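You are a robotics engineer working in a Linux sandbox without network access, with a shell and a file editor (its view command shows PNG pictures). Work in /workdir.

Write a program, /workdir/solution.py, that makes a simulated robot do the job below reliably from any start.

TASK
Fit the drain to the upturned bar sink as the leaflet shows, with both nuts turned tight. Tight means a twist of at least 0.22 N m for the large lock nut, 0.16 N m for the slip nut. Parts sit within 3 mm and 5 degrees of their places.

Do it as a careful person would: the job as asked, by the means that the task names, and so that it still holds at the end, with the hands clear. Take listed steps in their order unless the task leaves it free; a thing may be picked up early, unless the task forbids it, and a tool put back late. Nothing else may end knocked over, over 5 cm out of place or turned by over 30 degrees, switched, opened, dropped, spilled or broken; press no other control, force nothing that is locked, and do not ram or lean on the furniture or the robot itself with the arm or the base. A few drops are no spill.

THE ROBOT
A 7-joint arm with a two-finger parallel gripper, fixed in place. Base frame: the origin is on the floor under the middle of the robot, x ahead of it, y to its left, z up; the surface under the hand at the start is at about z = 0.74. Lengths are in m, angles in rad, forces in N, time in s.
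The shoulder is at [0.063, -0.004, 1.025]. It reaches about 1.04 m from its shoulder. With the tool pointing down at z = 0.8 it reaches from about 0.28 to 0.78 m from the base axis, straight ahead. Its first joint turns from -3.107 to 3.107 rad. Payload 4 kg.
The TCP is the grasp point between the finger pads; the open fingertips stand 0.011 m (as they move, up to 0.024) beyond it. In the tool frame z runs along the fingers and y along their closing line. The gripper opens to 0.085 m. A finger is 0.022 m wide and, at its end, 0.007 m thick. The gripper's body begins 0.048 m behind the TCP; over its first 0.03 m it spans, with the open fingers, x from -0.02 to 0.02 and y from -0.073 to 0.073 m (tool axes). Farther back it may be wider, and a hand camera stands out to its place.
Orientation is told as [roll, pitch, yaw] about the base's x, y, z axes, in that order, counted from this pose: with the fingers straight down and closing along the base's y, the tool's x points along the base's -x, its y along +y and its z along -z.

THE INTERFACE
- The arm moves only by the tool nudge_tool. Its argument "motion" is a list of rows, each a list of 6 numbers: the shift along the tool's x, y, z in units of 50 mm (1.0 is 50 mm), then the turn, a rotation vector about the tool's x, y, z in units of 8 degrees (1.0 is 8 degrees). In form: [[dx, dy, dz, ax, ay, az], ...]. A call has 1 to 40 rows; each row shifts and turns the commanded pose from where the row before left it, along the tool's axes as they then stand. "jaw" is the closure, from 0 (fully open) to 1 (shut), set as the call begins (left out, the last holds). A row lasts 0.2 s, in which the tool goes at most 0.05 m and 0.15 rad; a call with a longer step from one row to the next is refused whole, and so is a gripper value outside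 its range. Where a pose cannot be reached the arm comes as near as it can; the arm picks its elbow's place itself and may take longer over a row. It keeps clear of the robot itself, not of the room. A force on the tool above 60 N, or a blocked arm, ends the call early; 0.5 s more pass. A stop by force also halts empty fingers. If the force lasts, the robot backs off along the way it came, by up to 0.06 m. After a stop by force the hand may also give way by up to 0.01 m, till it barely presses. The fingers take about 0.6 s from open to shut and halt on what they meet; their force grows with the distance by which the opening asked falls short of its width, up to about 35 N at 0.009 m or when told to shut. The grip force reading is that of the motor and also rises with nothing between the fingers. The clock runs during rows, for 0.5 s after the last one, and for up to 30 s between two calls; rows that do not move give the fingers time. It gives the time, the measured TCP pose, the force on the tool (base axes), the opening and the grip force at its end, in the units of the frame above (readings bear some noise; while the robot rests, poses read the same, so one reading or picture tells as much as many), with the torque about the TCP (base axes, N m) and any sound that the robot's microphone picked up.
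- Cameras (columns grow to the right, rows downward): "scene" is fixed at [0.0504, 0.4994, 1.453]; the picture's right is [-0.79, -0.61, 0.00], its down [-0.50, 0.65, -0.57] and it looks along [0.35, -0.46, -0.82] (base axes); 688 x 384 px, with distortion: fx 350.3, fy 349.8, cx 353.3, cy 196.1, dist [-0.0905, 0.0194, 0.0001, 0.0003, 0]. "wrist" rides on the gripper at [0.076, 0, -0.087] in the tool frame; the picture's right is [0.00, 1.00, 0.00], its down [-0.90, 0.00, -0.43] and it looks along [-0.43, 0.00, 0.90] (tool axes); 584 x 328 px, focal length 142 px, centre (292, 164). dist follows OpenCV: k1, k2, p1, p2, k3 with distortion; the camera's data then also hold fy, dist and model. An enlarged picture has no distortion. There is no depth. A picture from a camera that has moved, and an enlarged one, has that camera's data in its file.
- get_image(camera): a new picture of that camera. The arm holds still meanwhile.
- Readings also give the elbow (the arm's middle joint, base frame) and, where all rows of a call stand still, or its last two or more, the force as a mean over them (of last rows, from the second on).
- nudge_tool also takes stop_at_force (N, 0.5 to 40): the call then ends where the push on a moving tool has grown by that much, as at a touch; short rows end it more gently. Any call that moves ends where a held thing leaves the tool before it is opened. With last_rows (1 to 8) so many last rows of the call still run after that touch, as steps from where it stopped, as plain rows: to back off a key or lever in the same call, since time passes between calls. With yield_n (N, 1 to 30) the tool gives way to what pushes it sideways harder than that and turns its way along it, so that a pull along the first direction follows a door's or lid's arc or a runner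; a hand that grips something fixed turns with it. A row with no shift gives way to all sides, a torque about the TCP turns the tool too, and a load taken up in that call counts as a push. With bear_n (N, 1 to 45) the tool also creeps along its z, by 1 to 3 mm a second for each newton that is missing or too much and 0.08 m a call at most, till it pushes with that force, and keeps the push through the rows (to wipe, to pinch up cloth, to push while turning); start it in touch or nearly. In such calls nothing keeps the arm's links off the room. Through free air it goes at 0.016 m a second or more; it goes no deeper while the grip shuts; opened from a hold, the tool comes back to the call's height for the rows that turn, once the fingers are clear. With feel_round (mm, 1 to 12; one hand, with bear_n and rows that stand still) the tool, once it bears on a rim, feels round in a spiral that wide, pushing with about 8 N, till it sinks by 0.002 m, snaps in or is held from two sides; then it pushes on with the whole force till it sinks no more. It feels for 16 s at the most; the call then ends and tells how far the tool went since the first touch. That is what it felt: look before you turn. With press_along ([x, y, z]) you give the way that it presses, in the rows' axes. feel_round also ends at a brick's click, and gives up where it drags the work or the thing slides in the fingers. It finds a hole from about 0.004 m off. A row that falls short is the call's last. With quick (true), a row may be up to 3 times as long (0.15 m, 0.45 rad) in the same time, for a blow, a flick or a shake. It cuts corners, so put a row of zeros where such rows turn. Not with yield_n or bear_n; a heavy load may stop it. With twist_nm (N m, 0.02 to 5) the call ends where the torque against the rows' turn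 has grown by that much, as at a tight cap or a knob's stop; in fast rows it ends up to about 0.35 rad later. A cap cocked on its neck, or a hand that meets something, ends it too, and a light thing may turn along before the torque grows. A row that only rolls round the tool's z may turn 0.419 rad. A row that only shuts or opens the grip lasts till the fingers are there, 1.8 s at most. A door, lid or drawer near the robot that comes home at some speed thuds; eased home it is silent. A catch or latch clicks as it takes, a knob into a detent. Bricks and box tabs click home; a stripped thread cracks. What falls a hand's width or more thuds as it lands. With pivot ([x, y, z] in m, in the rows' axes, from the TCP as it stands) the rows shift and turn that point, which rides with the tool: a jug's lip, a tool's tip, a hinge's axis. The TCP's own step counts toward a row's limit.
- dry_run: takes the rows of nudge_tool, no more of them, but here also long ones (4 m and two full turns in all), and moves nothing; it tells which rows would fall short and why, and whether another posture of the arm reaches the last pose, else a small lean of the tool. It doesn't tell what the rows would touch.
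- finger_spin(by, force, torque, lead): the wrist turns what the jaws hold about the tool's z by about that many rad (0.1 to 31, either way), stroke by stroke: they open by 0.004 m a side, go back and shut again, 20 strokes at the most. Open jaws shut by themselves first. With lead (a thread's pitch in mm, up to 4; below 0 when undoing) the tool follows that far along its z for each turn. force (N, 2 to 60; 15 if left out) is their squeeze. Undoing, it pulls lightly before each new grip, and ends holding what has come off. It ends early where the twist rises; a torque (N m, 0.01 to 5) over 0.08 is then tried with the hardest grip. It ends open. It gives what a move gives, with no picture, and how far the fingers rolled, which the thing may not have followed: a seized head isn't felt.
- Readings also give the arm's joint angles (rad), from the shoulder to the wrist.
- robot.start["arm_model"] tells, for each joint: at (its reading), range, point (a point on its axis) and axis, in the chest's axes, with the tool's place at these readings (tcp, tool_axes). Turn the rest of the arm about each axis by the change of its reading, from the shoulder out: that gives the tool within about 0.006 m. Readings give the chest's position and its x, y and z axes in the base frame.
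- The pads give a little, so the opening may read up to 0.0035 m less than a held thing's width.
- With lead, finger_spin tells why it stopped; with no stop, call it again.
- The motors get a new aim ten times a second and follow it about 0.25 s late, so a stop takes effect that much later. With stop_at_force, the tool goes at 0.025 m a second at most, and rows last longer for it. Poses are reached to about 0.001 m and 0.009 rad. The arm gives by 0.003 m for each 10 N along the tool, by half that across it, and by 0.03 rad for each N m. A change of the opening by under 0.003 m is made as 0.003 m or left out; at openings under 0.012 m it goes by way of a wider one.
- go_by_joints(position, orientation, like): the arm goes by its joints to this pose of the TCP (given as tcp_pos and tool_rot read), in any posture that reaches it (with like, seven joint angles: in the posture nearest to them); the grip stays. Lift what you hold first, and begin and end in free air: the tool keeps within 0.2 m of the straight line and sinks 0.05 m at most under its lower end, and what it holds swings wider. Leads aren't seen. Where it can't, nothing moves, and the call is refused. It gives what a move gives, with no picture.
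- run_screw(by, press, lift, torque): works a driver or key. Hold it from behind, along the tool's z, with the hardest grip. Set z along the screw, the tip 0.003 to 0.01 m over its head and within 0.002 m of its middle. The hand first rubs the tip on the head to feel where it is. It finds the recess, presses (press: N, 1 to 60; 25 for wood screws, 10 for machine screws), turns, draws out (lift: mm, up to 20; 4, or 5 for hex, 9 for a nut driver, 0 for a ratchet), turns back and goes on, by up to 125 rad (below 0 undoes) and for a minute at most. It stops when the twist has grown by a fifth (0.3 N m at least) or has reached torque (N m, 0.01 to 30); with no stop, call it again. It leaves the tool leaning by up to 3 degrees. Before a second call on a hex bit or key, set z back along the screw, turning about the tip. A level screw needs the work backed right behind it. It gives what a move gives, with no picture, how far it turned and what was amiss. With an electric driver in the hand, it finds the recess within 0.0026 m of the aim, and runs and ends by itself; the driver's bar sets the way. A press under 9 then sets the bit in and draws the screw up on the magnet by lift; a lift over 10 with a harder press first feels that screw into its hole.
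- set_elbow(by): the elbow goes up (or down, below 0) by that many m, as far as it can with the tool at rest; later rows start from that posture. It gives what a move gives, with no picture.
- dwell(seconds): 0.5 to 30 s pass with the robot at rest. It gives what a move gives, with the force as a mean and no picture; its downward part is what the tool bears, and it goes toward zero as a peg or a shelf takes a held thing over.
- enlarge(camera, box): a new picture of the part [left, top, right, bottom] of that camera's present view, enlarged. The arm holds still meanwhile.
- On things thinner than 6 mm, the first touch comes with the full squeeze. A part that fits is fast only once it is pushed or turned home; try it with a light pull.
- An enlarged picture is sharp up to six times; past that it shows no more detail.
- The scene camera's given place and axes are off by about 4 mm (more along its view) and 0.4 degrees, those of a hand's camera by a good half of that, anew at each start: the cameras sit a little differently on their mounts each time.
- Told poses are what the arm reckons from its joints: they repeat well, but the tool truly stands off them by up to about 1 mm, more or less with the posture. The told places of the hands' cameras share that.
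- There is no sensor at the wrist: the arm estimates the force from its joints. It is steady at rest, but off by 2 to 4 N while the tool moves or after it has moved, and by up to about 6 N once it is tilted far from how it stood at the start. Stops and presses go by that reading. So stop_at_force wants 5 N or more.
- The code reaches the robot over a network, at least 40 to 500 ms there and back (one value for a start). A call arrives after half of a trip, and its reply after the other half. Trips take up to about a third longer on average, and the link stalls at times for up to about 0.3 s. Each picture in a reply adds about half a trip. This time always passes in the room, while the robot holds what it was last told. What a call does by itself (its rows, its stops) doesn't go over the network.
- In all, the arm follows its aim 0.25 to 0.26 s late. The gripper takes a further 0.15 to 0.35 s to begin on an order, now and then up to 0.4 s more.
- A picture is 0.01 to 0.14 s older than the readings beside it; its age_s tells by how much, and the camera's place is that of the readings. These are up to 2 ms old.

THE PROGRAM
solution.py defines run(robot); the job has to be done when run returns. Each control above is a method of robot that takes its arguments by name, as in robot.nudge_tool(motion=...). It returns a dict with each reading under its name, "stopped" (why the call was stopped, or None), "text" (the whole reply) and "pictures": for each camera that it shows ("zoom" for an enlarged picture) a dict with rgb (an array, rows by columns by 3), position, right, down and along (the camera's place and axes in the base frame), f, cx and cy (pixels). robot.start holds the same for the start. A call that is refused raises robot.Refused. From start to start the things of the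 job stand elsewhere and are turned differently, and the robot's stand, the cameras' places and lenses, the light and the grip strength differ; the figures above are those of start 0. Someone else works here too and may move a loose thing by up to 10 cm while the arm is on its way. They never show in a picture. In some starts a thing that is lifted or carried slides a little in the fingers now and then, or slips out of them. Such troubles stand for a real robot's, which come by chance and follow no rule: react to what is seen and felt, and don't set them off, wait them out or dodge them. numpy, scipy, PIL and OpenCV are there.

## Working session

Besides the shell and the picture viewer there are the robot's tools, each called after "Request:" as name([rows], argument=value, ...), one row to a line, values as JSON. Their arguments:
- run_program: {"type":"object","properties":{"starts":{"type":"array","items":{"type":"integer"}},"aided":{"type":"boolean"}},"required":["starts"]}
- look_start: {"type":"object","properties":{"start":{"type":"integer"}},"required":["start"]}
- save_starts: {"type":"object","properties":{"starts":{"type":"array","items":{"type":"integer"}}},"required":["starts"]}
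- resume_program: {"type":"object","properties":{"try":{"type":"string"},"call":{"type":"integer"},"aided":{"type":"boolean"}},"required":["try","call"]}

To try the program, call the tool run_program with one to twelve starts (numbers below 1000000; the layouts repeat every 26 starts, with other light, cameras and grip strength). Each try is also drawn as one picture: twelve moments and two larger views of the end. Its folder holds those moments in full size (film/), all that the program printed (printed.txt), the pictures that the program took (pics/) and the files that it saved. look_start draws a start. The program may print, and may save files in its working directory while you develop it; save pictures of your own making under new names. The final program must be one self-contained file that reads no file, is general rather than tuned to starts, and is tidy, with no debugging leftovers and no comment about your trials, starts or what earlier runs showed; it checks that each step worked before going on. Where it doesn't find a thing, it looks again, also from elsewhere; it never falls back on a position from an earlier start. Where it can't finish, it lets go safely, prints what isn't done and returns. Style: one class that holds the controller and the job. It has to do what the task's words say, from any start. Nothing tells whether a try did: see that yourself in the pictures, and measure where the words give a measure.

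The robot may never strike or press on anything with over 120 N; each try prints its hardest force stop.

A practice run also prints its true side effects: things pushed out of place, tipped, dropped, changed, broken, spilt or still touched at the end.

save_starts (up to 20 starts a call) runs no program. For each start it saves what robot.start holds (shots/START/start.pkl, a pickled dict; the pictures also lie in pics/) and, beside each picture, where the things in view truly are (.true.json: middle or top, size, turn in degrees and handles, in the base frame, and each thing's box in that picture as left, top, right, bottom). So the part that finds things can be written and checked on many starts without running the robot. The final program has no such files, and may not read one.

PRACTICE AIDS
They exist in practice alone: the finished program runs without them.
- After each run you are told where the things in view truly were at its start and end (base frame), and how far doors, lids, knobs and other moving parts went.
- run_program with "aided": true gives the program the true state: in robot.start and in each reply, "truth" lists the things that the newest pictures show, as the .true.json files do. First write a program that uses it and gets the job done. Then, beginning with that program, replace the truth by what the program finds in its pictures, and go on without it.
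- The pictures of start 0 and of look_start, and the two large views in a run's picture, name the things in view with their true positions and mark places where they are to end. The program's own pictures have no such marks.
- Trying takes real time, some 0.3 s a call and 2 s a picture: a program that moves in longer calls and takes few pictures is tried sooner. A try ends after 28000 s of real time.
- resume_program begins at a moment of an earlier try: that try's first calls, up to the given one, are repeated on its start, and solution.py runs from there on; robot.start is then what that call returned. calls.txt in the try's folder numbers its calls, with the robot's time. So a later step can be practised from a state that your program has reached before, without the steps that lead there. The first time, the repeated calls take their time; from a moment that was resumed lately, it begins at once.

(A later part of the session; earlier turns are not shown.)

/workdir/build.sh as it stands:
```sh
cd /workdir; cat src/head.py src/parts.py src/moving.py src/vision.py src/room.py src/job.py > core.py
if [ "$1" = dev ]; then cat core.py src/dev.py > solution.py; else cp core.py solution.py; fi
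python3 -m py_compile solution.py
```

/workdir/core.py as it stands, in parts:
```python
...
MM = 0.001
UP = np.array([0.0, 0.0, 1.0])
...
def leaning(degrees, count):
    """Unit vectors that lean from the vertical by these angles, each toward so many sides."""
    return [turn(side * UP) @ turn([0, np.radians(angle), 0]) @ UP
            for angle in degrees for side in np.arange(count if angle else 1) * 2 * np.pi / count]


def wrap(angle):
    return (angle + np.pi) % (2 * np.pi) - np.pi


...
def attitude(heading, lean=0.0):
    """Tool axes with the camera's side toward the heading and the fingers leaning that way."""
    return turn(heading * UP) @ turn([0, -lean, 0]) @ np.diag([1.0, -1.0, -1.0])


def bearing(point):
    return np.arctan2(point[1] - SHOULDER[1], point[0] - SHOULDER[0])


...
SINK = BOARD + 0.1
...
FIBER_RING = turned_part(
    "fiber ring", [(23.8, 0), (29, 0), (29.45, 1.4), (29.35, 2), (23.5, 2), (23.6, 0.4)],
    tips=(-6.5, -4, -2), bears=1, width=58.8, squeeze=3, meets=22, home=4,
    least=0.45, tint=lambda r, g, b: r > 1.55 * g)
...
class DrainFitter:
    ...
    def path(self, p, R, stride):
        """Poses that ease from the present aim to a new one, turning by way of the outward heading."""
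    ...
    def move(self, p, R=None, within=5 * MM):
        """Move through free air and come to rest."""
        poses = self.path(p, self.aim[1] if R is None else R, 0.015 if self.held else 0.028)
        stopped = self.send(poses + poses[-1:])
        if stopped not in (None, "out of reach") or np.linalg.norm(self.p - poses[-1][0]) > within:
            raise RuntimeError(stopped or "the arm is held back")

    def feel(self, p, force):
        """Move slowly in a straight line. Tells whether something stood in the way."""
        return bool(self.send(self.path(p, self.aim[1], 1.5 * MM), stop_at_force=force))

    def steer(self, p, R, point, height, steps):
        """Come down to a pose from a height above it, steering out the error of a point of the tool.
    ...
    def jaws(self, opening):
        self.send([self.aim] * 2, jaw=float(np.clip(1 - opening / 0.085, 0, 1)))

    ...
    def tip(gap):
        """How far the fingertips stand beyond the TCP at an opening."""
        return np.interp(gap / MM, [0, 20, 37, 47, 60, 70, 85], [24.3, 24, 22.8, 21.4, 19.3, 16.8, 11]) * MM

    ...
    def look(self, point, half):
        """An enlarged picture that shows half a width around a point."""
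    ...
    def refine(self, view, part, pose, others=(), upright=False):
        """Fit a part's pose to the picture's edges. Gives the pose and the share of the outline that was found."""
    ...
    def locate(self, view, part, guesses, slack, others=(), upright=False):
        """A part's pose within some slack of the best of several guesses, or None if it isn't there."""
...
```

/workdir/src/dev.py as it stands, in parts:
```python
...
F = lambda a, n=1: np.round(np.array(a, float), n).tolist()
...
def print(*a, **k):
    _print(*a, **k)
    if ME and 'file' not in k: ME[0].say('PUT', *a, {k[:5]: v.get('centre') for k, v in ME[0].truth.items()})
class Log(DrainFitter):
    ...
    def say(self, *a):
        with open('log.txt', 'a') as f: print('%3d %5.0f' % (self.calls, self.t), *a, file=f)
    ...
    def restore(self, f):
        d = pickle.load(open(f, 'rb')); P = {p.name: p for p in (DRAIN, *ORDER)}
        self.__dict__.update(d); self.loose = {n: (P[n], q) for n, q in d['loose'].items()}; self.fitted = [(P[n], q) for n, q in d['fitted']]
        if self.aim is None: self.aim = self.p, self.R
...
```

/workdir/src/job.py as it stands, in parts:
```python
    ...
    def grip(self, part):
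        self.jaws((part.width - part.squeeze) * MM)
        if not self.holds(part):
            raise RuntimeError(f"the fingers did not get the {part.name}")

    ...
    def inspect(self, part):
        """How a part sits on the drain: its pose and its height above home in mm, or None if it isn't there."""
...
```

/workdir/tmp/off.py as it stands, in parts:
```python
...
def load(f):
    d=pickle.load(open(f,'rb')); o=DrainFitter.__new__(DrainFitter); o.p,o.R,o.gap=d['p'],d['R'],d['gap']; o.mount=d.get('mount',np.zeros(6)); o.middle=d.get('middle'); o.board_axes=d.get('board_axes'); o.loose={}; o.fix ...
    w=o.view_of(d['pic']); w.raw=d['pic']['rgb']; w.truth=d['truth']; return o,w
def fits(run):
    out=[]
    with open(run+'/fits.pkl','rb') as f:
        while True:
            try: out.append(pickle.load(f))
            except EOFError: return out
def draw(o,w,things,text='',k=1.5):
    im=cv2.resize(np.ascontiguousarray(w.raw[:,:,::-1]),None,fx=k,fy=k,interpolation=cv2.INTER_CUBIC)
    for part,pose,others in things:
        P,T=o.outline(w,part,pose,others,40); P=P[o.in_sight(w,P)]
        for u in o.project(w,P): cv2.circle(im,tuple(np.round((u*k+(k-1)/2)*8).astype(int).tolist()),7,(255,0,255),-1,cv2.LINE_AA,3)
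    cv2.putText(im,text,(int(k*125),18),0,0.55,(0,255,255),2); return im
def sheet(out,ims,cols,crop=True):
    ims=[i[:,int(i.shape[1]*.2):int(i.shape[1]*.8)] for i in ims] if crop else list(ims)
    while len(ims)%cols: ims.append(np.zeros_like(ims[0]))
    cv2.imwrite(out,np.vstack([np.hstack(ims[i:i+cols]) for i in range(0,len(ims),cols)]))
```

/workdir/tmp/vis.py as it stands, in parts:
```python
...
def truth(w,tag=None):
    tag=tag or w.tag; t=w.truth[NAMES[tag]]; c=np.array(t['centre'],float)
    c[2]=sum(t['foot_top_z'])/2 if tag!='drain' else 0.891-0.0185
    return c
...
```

```bash
cd /workdir && cat > tmp/t6.py <<'EOF'
import sys; sys.path.insert(0,'/workdir/tmp')
from off import *
run=sys.argv[1]; ims=[]
for n in sys.argv[2:]:
    o,w=load('%s/v_%03d.pkl'%(run,int(n))); ims.append(cv2.resize(draw(o,w,[],n,1.0),(584,328)))
sheet('tmp/a.png',ims,3,False)
EOF
ls runs/044_start126/v_* | tr '\n' ' ' | cut -c1-1500; python3 tmp/t6.py runs/044_start126 84 93 105 107 113 119 122 140 143
```

```text
runs/044_start126/v_005.pkl runs/044_start126/v_007.pkl runs/044_start126/v_009.pkl runs/044_start126/v_011.pkl runs/044_start126/v_013.pkl runs/044_start126/v_015.pkl runs/044_start126/v_019.pkl runs/044_start126/v_022.pkl runs/044_start126/v_028.pkl runs/044_start126/v_032.pkl runs/044_start126/v_038.pkl runs/044_start126/v_041.pkl runs/044_start126/v_044.pkl runs/044_start126/v_046.pkl runs/044_start126/v_048.pkl runs/044_start126/v_056.pkl runs/044_start126/v_064.pkl runs/044_start126/v_068.pkl runs/044_start126/v_074.pkl runs/044_start126/v_077.pkl runs/044_start126/v_080.pkl runs/044_start126/v_082.pkl runs/044_start126/v_084.pkl runs/044_start126/v_093.pkl runs/044_start126/v_105.pkl runs/044_start126/v_107.pkl runs/044_start126/v_113.pkl runs/044_start126/v_115.pkl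 runs/044_start126/v_119.pkl runs/044_start126/v_122.pkl runs/044_start126/v_125.pkl runs/044_start126/v_128.pkl runs/044_start126/v_131.pkl runs/044_start126/v_134.pkl runs/044_start126/v_137.pkl runs/044_start126/v_140.pkl runs/044_start126/v_143.pkl runs/044_start126/v_148.pkl runs/044_start126/v_150.pkl runs/044_start126/v_154.pkl runs/044_start126/v_157.pkl runs/044_start126/v_160.pkl runs/044_start126/v_163.pkl runs/044_start126/v_166.pkl runs/044_start126/v_169.pkl runs/044_start126/v_172.pkl runs/044_start126/v_175.pkl runs/044_start126/v_178.pkl runs/044_start126/v_183.pkl runs/044_start126/v_185.pkl runs/044_start126/v_189.pkl runs/044_start126/v_192.pkl runs/044_start126/v_195.pkl runs/044_start12
```

View /workdir/tmp/a.png

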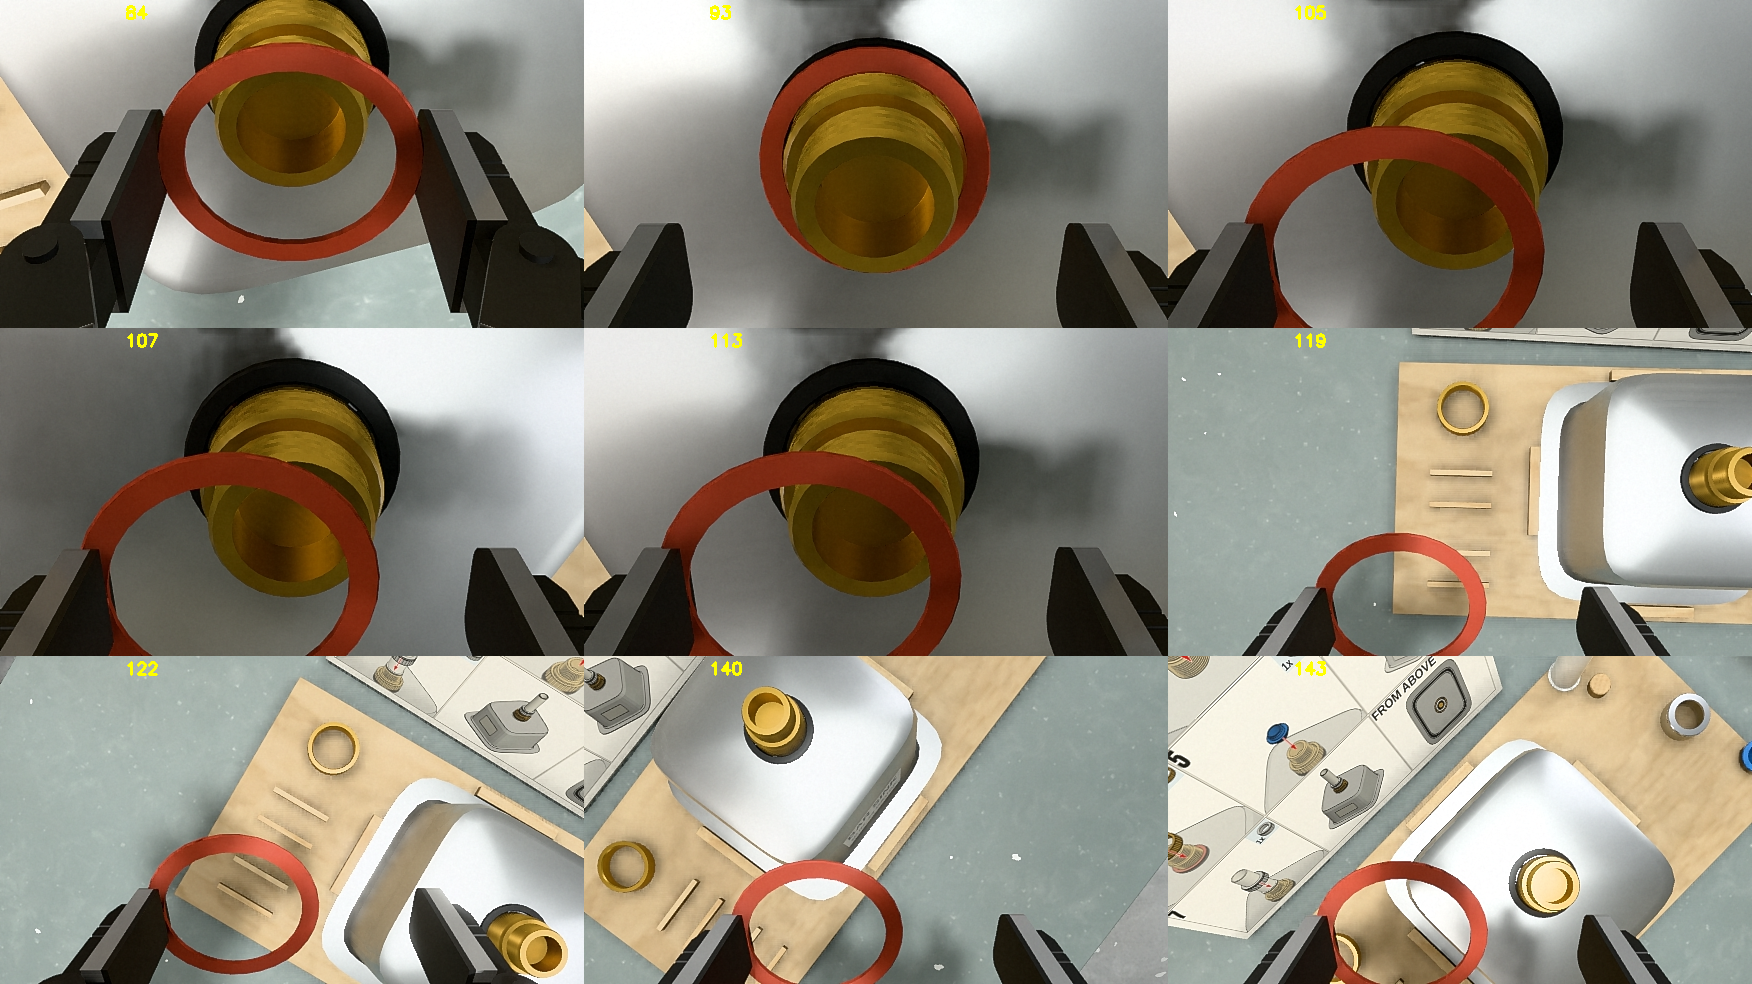

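View /workdir/runs/044_start126/film.png

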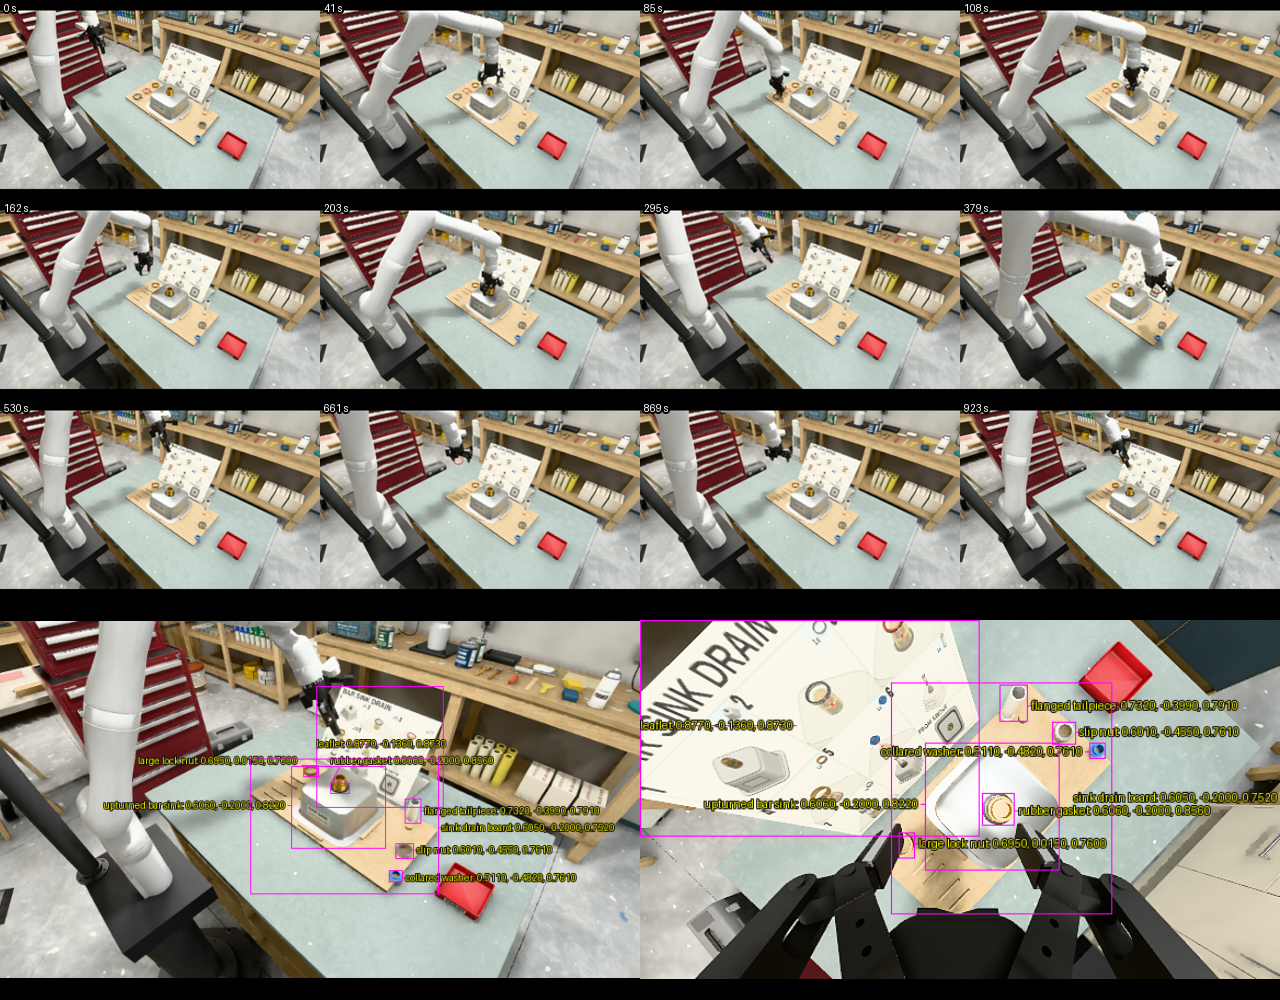

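```bash
cd /workdir && cat > tmp/t7.py <<'EOF'
import sys; sys.path.insert(0,'/workdir/tmp')
from off import *
run='runs/044_start126'
for n in (93,105,107,119,140):
    o,w=load('%s/v_%03d.pkl'%(run,n))
    if n==93:
        f=[f for f in fits(run) if f['n']==93][0]; print('cocked',f['pose'][0]-o.middle,f['pose'][1], 'high side', np.arctan2(-f['pose'][1][1],-f['pose'][1][0]), 'toward',bearing(o.middle)); continue
    FIBER_RING.least=0
    c=o.p+o.R@[0,-(o.gap/2-0.025),o.tip(o.gap)-0.005]
    o2=pickle.loads(pickle.dumps(o)); w.gap=0.3
    pose=o.locate(w,FIBER_RING,[(c,a) for a in [o.R@(np.diag([1,-1,-1])@v) for v in leaning([0,12,24],8)]],0.012)
    print(n,'gap',o.gap,'tip',o.tip(o.gap),'centre',np.round(o.R.T@(pose[0]-o.p)*1e3,1),'axis',np.round(o.R.T@pose[1],2),o.refine(w,FIBER_RING,pose)[1])
EOF
python3 tmp/t7.py; for s in 130 132 129; do echo "## $s"; sed -n '/===== slip/,$p' runs/044_start$s/log.txt | grep "swing\|TWIST\|loc slip" | cut -c1-420 | tail -16; done
```

```text
cocked [6.35332850e-04 3.92148992e-04 8.69916185e-01] [ 0.26922276 -0.01892085  0.96289205] high side 3.0714284752628154 toward -0.3512917844906416
105 gap 0.0708 tip 0.01649066666666667 centre [  0.3 -12.   15.2] axis [ 0.01  0.07 -1.  ] 0.7350484892020391
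107 gap 0.0708 tip 0.01649066666666667 centre [  0.3 -12.2  14.9] axis [ 0.01  0.07 -1.  ] 0.7398568861139975
119 gap 0.0852 tip 0.011 centre [ -0.  -19.2  10.2] axis [ 0.01  0.07 -1.  ] 0.7219632506442073
140 gap 0.0852 tip 0.011 centre [ -0.6 -19.4  10. ] axis [ 0.01  0.08 -1.  ] 0.7381298722970011
## 130
329   646   swing 1.50 -> -1.50 at -1.504 z 895.7 off [0.5, 0.0, 1.3] Mz 0.27 F [1.0, -2.1, 2.2] gap 47.4
331   653   swing -1.50 -> 1.50 at 1.504 z 894.8 off [0.4, 0.1, 0.5] Mz -0.07 F [-1.5, 0.9, 0.8] gap 59.9
333   662   swing 1.50 -> -1.50 at -1.501 z 894.8 off [0.3, 0.0, 0.9] Mz 0.34 F [-0.8, -2.4, 2.5] gap 48.1
335   669   swing -1.50 -> 1.50 at 1.500 z 893.8 off [-0.2, -0.2, 0.1] Mz 0.04 F [-0.8, -1.1, 1.0] gap 59.9
337   678   swing 1.50 -> -1.50 at -1.500 z 893.8 off [-0.1, 0.5, 1.1] Mz 0.44 F [0.7, -1.0, 2.4] gap 47.7
339   685   swing -1.50 -> 1.50 at 1.501 z 892.8 off [-0.2, 0.3, -0.2] Mz -0.12 F [-2.4, -0.3, 0.3] gap 59.6
341   694   swing 1.50 -> -1.50 at -1.501 z 892.8 off [-0.3, 0.6, 0.8] Mz 0.56 F [-3.8, 0.3, 1.8] gap 46.2
343   700   swing -1.50 -> 1.50 at 1.499 z 891.9 off [-0.2, -0.6, 0.2] Mz -0.13 F [-1.7, 0.2, -0.5] gap 59.6
345   710   swing 1.50 -> -1.50 at -1.498 z 891.9 off [-0.4, 0.6, 1.2] Mz 0.37 F [-3.7, -1.0, 1.3] gap 47.7
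347   717   swing -1.50 -> 1.50 at 1.507 z 890.9 off [0.0, 0.6, 0.3] Mz -0.05 F [-1.6, 0.6, -0.7] gap 59.2
349   726   swing 1.50 -> -1.50 at -1.436 z 890.9 off [0.0, 0.0, 0.0] Mz 0.33 F [-2.2, -3.5, -0.9] gap 48.1
361   738   TWIST False 0.44/7/48.1 0.29/1/48.1 0.46/3/48.1 0.29/2/48.1 0.38/4/48.1 0.40/5/48.1 0.29/3/48.1 0.38/2/48.1 0.38/6/48.1 0.55/8/48.1 0.45/6/48.1 0.51/5/48.1
363   745   swing -1.74 -> 1.50 at 1.502 z 890.0 off [-0.5, 0.5, 0.3] Mz 0.07 F [0.2, 0.8, 0.9] gap 59.9
365   749   swing 1.50 -> -1.50 at 0.901 z 890.0 off [0.0, 0.0, 0.0] Mz -0.32 F [0.3, 0.7, 0.0] gap 48.1
371   755   TWIST True 0.19/17/48.1 0.43/13/48.1 0.62/30/48.1 0.60/17/48.1 0.47/19/48.1 0.46/19/48.1
376   763   loc slip nut OK  0.75 [594.3, 49.8, 889.7] d [0.1, -0.2, -0.3] slant 0.5
## 132
286   556   swing 1.50 -> -1.50 at -1.501 z 895.7 off [-1.0, 1.8, 0.8] Mz 0.13 F [-2.7, 2.1, 1.5] gap 46.4
288   562   swing -1.50 -> 1.50 at 1.504 z 894.7 off [0.2, 0.4, 0.4] Mz -0.07 F [-1.8, -1.3, -1.7] gap 59.6
290   571   swing 1.50 -> -1.50 at -1.501 z 894.7 off [-1.4, 1.0, 0.4] Mz 0.16 F [-3.7, 0.1, 0.4] gap 46.8
292   578   swing -1.50 -> 1.50 at 1.498 z 893.8 off [-0.3, 0.5, -0.2] Mz -0.01 F [-1.5, -1.3, -0.4] gap 60.1
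294   587   swing 1.50 -> -1.50 at -1.503 z 893.8 off [-1.1, 1.6, 0.3] Mz 0.26 F [-4.8, 0.7, 0.9] gap 47.7
296   593   swing -1.50 -> 1.50 at 1.502 z 892.8 off [0.1, 0.4, 0.0] Mz -0.09 F [-1.2, -0.8, -1.0] gap 59.6
298   598   swing 1.50 -> -1.50 at 0.539 z 892.8 off [0.0, 0.0, 0.0] Mz 0.19 F [1.2, -0.8, 0.4] gap 48.1
321   621   TWIST False 0.23/-1/48.1 0.26/-1/48.1 0.26/4/48.1 0.19/3/48.1 0.30/3/48.1 0.26/2/48.1 0.34/1/48.1 0.33/0/48.1 0.38/-2/48.1 0.38/1/48.1 0.34/0/48.1 0.33/2/48.1 0.29/0/48.1 0.38/0/48.1 0.40/-1/48.1 0.45/3/48.1 0.43/3/48.1 0.55/1/48.1 0.50/0/48.1 0.37/-1/48.1 0.44/1/48.1 0.40/0/48.1 0.48/-1/48.1
323   625   swing -0.04 -> 1.50 at 1.502 z 892.5 off [0.2, 0.1, 0.6] Mz -0.01 F [-0.8, -1.2, 0.6] gap 59.6
325   635   swing 1.50 -> -1.50 at -1.503 z 892.5 off [-1.1, 1.2, 0.6] Mz -0.04 F [-2.2, 2.4, 0.9] gap 47.7
327   641   swing -1.50 -> 1.50 at 1.500 z 891.5 off [0.1, -0.1, 0.3] Mz -0.16 F [-1.7, -1.6, -0.2] gap 59.6
329   650   swing 1.50 -> -1.50 at -1.502 z 891.5 off [-1.4, 1.5, 0.4] Mz -0.11 F [-1.8, 0.5, -0.3] gap 46.4
331   657   swing -1.50 -> 1.50 at 1.499 z 890.6 off [-0.2, -0.4, 0.1] Mz 0.27 F [0.9, 0.2, -0.6] gap 59.6
333   664   swing 1.50 -> -1.50 at -0.734 z 890.6 off [0.0, 0.0, 0.0] Mz 0.00 F [2.0, -1.5, -0.6] gap 47.3
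335   666   TWIST True 0.60/19/47.3 0.62/20/47.3
340   674   loc slip nut OK  0.73 [646.0, 99.0, 890.2] d [0.5, -0.2, 0.2] slant 0.3
## 129
324   640   swing 1.50 -> -1.50 at -1.500 z 895.9 off [-0.3, 1.4, 0.1] Mz 0.04 F [-2.7, 2.6, 1.4] gap 47.6
326   647   swing -1.50 -> 1.50 at 1.503 z 895.0 off [0.4, -0.1, 1.0] Mz -0.33 F [-4.1, -0.5, -0.7] gap 59.6
328   656   swing 1.50 -> -1.50 at -1.501 z 895.0 off [0.0, 0.8, 0.7] Mz -0.16 F [-1.3, 2.3, 1.1] gap 46.4
330   663   swing -1.50 -> 1.50 at 1.501 z 894.0 off [0.4, 0.2, 0.1] Mz -0.20 F [-2.9, 0.0, 0.2] gap 59.6
332   672   swing 1.50 -> -1.50 at -1.500 z 894.0 off [-0.6, 0.6, 0.2] Mz -0.05 F [-1.5, 0.5, 2.7] gap 47.2
334   679   swing -1.50 -> 1.50 at 1.507 z 893.1 off [0.0, -0.0, -0.4] Mz -0.43 F [-4.6, -0.7, -1.8] gap 59.2
336   688   swing 1.50 -> -1.50 at -1.500 z 893.1 off [-0.7, 1.3, 0.0] Mz -0.08 F [-1.6, 1.5, 1.2] gap 48.0
338   695   swing -1.50 -> 1.50 at 1.500 z 892.1 off [-0.1, 0.5, 0.5] Mz -0.41 F [-3.3, 0.3, -1.3] gap 60.0
340   700   swing 1.50 -> -1.50 at 0.300 z 892.1 off [0.0, 0.0, 0.0] Mz 0.01 F [-2.8, -0.3, -1.2] gap 47.6
363   726   TWIST False 0.14/6/47.6 0.11/3/47.6 -0.03/3/47.6 -0.09/4/47.6 -0.14/7/47.6 -0.02/8/47.6 0.20/5/47.6 -0.01/5/47.6 0.15/5/47.6 0.08/7/47.6 0.06/6/47.6 -0.03/7/47.6 0.12/4/47.6 0.10/3/47.6 0.10/4/47.6 0.07/2/47.6 0.21/5/47.6 -0.01/3/47.6 0.17/8/47.6 0.26/9/47.6 0.19/3/47.6 0.09/1/47.6 0.09/1/47.6
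365   731   swing -0.28 -> 1.50 at 1.504 z 891.7 off [0.6, -0.8, 0.2] Mz -0.35 F [-4.5, -1.4, -1.4] gap 59.6
367   740   swing 1.50 -> -1.50 at -1.497 z 891.7 off [-0.6, 0.2, 0.3] Mz -0.07 F [0.2, 0.4, 2.5] gap 47.6
369   746   swing -1.50 -> 1.50 at 1.505 z 890.8 off [0.2, 0.5, -0.7] Mz -0.38 F [-4.6, -1.3, 0.5] gap 60.0
371   754   swing 1.50 -> -1.50 at -0.801 z 890.8 off [0.0, 0.0, 0.0] Mz 0.10 F [-0.5, -3.0, 0.3] gap 46.7
373   756   TWIST True 0.46/20/46.7 0.62/27/46.7
378   764   loc slip nut OK  0.63 [605.7, 49.0, 890.1] d [0.5, -0.1, 0.1] slant 0.6
```

```bash
cd /workdir && for d in runs/0{26,32,44}_*; do awk -v d=$d '/===== /{p=$4} /jaws 41/{c[p]++} END{printf "%s gasket %d fiber %d\n", d, c["rubber"], c["fiber"]}' $d/log.txt; done | awk '$3+$5>0'; for d in runs/0{26,32,44}_*; do sed -n '/===== fiber/,/===== lock/p' $d/log.txt | grep -B1 -A7 "jaws 41" | cut -c1-130 | sed "s#^#${d:5} #"; done | head -120
```

```text
runs/032_start102 gasket 2 fiber 0
runs/032_start83 gasket 1 fiber 0
runs/032_start84 gasket 1 fiber 0
runs/032_start96 gasket 1 fiber 0
runs/032_start99 gasket 1 fiber 0
runs/044_start123 gasket 1 fiber 0
runs/044_start124 gasket 1 fiber 0
runs/044_start126 gasket 0 fiber 1
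runs/044_start127 gasket 1 fiber 0
runs/044_start128 gasket 1 fiber 0
runs/044_start129 gasket 1 fiber 0
044_start126  93   183   loc fiber ring OK  0.89 [606.4, -199.6, 869.9] d [0.6, 0.4, 10.9] slant 15.7
044_start126  94   186   jaws 41 -> 40.8 Mz -0.10
044_start126  98   194   steer err [0.11, -0.17, -0.84] F [-0.2, -0.8, -0.3]
044_start126  99   196   feel False off [0.43, 0.42, 1.7] F [-0.6, -1.0, 2.3]
044_start126 100   198   jaws 49 -> 49.2 Mz 0.00
044_start126 101   201   feel False off [-0.47, 0.12, -0.18] F [0.1, -0.8, -0.1]
044_start126 102   203   jaws 70 -> 69.1 Mz -0.02
044_start126 105   208   loc fiber ring OK  0.81 [607.8, -199.7, 856.9] d [2.0, 0.3, -2.1] slant 5.6
044_start126 105   208   NO TINT fiber ring
```

```bash
cd /workdir && cat tmp/mk.sh; cat tmp/push1.py | head -30; ls runs/044_start126/s_*; sed -n '88,94p' runs/044_start126/calls.txt
```

```text
cd /workdir; ./build.sh dev; echo "STATE='/workdir/runs/$1'" >> solution.py; cat $2 >> solution.py

def run(robot):
    o = Log(robot); o.restore(STATE); o.aim = o.p, o.R
    part = GASKET
    heights = [(15, leaning([0, 12, 24], 12))]
    pose, above = o.inspect(part, heights)
    toward = bearing(o.middle)
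    high_side = np.arctan2(-pose[1][1], -pose[1][0])
    R = attitude(toward + wrap(2 * (high_side + np.pi / 2 - toward)) / 2)
    def see():
        o.look(o.middle + 0.87 * UP, 0.045)
        o.say('z', F(o.p * 1e3), 'tips %.1f' % (1e3 * (o.p[2] - o.tip(o.gap))), o.truth['rubber gasket']['centre'], 'gap', o.gap, F(o.force))
    o.jaws(0.041)
    seat = o.middle + (SINK + part.home * MM + part.height + o.tip(0.049)) * UP
    press = o.middle + (SINK + 0.0205 + part.height + o.tip(0.041)) * UP
    o.move(seat + 0.055 * UP, R)
    o.steer(press + 0.012 * UP, R, np.zeros(3), 0.008, 2)
    see()
    o.feel(o.aim[0] - 0.012 * UP, 25)
    see()
    o.jaws(0.049)
    see()
    d = o.aim[0][2] - seat[2]
    for k in range(3):
        o.feel(o.aim[0] - d / 3 * UP, 25)
        see()
    o.jaws(0.07)
    o.send(o.path(seat + 0.055 * UP, R, 0.01))
    see()
runs/044_start126/s_022.pkl
runs/044_start126/s_054.pkl
runs/044_start126/s_056.pkl
runs/044_start126/s_091.pkl
runs/044_start126/s_111.pkl
runs/044_start126/s_146.pkl
runs/044_start126/s_181.pkl
runs/044_start126/s_216.pkl
runs/044_start126/s_251.pkl
runs/044_start126/s_286.pkl
runs/044_start126/s_321.pkl
88 177.4 s nudge_tool
89 179.7 s nudge_tool
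90 181.1 s nudge_tool
91 182.4 s nudge_tool
92 183.4 s nudge_tool
93 183.6 s enlarge
94 186.1 s nudge_tool
```

```bash
cd /workdir && cat > tmp/push2.py <<'EOF'

def run(robot):
    o = Log(robot); o.restore(STATE); o.aim = o.p, o.R
    part = FIBER_RING
    pose, above = o.inspect(part)
    toward = bearing(o.middle)
    high_side = np.arctan2(-pose[1][1], -pose[1][0])
    R = attitude(toward + wrap(2 * (high_side + np.pi / 2 - toward)) / 2)
    def see():
        o.look(o.middle + 0.87 * UP, 0.045)
        o.say('z', F(o.p * 1e3), 'tips %.1f' % (1e3 * (o.p[2] - o.tip(o.gap) - SINK)), o.truth.get('fiber ring', {}).get('centre'), 'gap', o.gap, F(o.force))
    o.jaws(0.041)
    seat = o.middle + (SINK + part.home * MM + part.height + o.tip(0.049)) * UP
    press = o.middle + (SINK + 0.020 + part.height + o.tip(0.041)) * UP
    o.move(press + 0.03 * UP, R)
    o.steer(press + 0.012 * UP, R, np.zeros(3), 0.008, 2)
    see()
    o.feel(o.aim[0] - 0.012 * UP, 25)
    see()
    o.jaws(0.049)
    see()
    d = o.aim[0][2] - seat[2]
    for k in range(4):
        o.feel(o.aim[0] - d / 4 * UP, 25)
        see()
    o.jaws(0.07)
    see()
    o.move(press + 0.03 * UP)
    see()
EOF
sh tmp/mk.sh 044_start126/s_091.pkl tmp/push2.py && echo built
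```

```text
built
```

Request:
resume_program(try="044_start126", call=91, aided=true)

```text
start 126: the program ran to its end; ended at 208 s after 24 calls; force stops 0; side effects: none; picture: runs/045_start126/film.png
truly, at the start (base frame, m): rubber gasket middle [0.515, 0.015, 0.764], turned -90.0 degrees; fiber ring middle [0.605, 0.015, 0.763], turned -90.0 degrees; collared washer middle [0.511, -0.482, 0.761], turned 100.0 degrees; flanged tailpiece middle [0.732, -0.399, 0.791], turned 75.0 degrees; large lock nut middle [0.695, 0.015, 0.76], turned -90.0 degrees; slip nut middle [0.601, -0.455, 0.761], turned 26.0 degrees
truly, at the end (base frame, m): rubber gasket middle [0.604, -0.2, 0.856], turned -113.0 degrees; fiber ring middle [0.605, -0.2, 0.87], turned 175.0 degrees; collared washer middle [0.511, -0.482, 0.761], turned 100.0 degrees; flanged tailpiece middle [0.732, -0.399, 0.791], turned 75.0 degrees; large lock nut middle [0.695, 0.015, 0.76], turned -90.0 degrees; slip nut middle [0.601, -0.455, 0.761], turned 26.0 degrees; upturned bar sink middle [0.605, -0.2, 0.822], turned -90.0 degrees; sink drain board middle [0.605, -0.2, 0.752], turned -90.0 degrees; leaflet middle [0.877, -0.136, 0.873], turned -92.0 degrees
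```

```bash
cd /workdir && cat runs/045_start126/log.txt | cut -c1-200; python3 tmp/t6.py runs/045_start126 $(ls runs/045_start126/v_* | sed 's/.*v_0*//; s/.pkl//' | tail -9)
```

```text
  2   183   loc fiber ring OK  0.87 [606.3, -199.5, 869.9] d [0.5, 0.5, 10.9] slant 15.8
  3   186   jaws 41 -> 40.8 Mz -0.04
  7   194   steer err [0.31, -0.17, 0.26] F [-0.2, 0.0, -1.4]
  8   194 z [606.1, -200.2, 910.5] tips 34.2 [0.605, -0.2, 0.87] gap 0.0408 [-0.2, 0.0, -1.4]
  9   196   feel False off [-0.14, 0.59, 0.31] F [-0.7, -0.2, -0.6]
 10   196 z [605.6, -200.0, 898.5] tips 22.3 [0.605, -0.2, 0.87] gap 0.0413 [-0.7, -0.2, -0.6]
 11   198   jaws 49 -> 48.8 Mz 0.07
 12   198 z [605.6, -200.0, 898.5] tips 23.4 [0.605, -0.2, 0.87] gap 0.0488 [-0.3, -0.2, -1.7]
 13   200   feel False off [0.26, 0.89, 0.79] F [-0.6, 0.7, -0.6]
 14   200 z [606.0, -199.7, 894.7] tips 19.7 [0.605, -0.2, 0.87] gap 0.0492 [-0.6, 0.7, -0.6]
 15   201   feel False off [0.36, 0.79, 4.69] F [-0.9, 1.9, 4.5]
 16   201 z [606.1, -199.8, 894.3] tips 19.3 [0.605, -0.2, 0.87] gap 0.0496 [-0.9, 1.9, 4.5]
 17   202   feel False off [1.06, 0.69, 8.19] F [-2.2, 2.5, 9.8]
 18   202 z [606.8, -199.9, 893.5] tips 18.7 [0.605, -0.2, 0.87] gap 0.0508 [-2.2, 2.5, 9.8]
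 19   204   feel False off [1.36, 0.39, 11.39] F [-2.6, 2.5, 15.2]
 20   204 z [607.1, -200.2, 892.4] tips 17.7 [0.605, -0.2, 0.87] gap 0.0516 [-2.6, 2.5, 15.2]
 21   206   jaws 70 -> 70.1 Mz 0.01
 22   206 z [607.7, -200.2, 893.9] tips 23.1 [0.605, -0.2, 0.87] gap 0.0701 [-0.5, -0.4, -1.7]
 24   208 z [605.1, -199.9, 928.7] tips 57.9 [0.605, -0.2, 0.87] gap 0.0701 [0.4, 0.2, -0.5]
```

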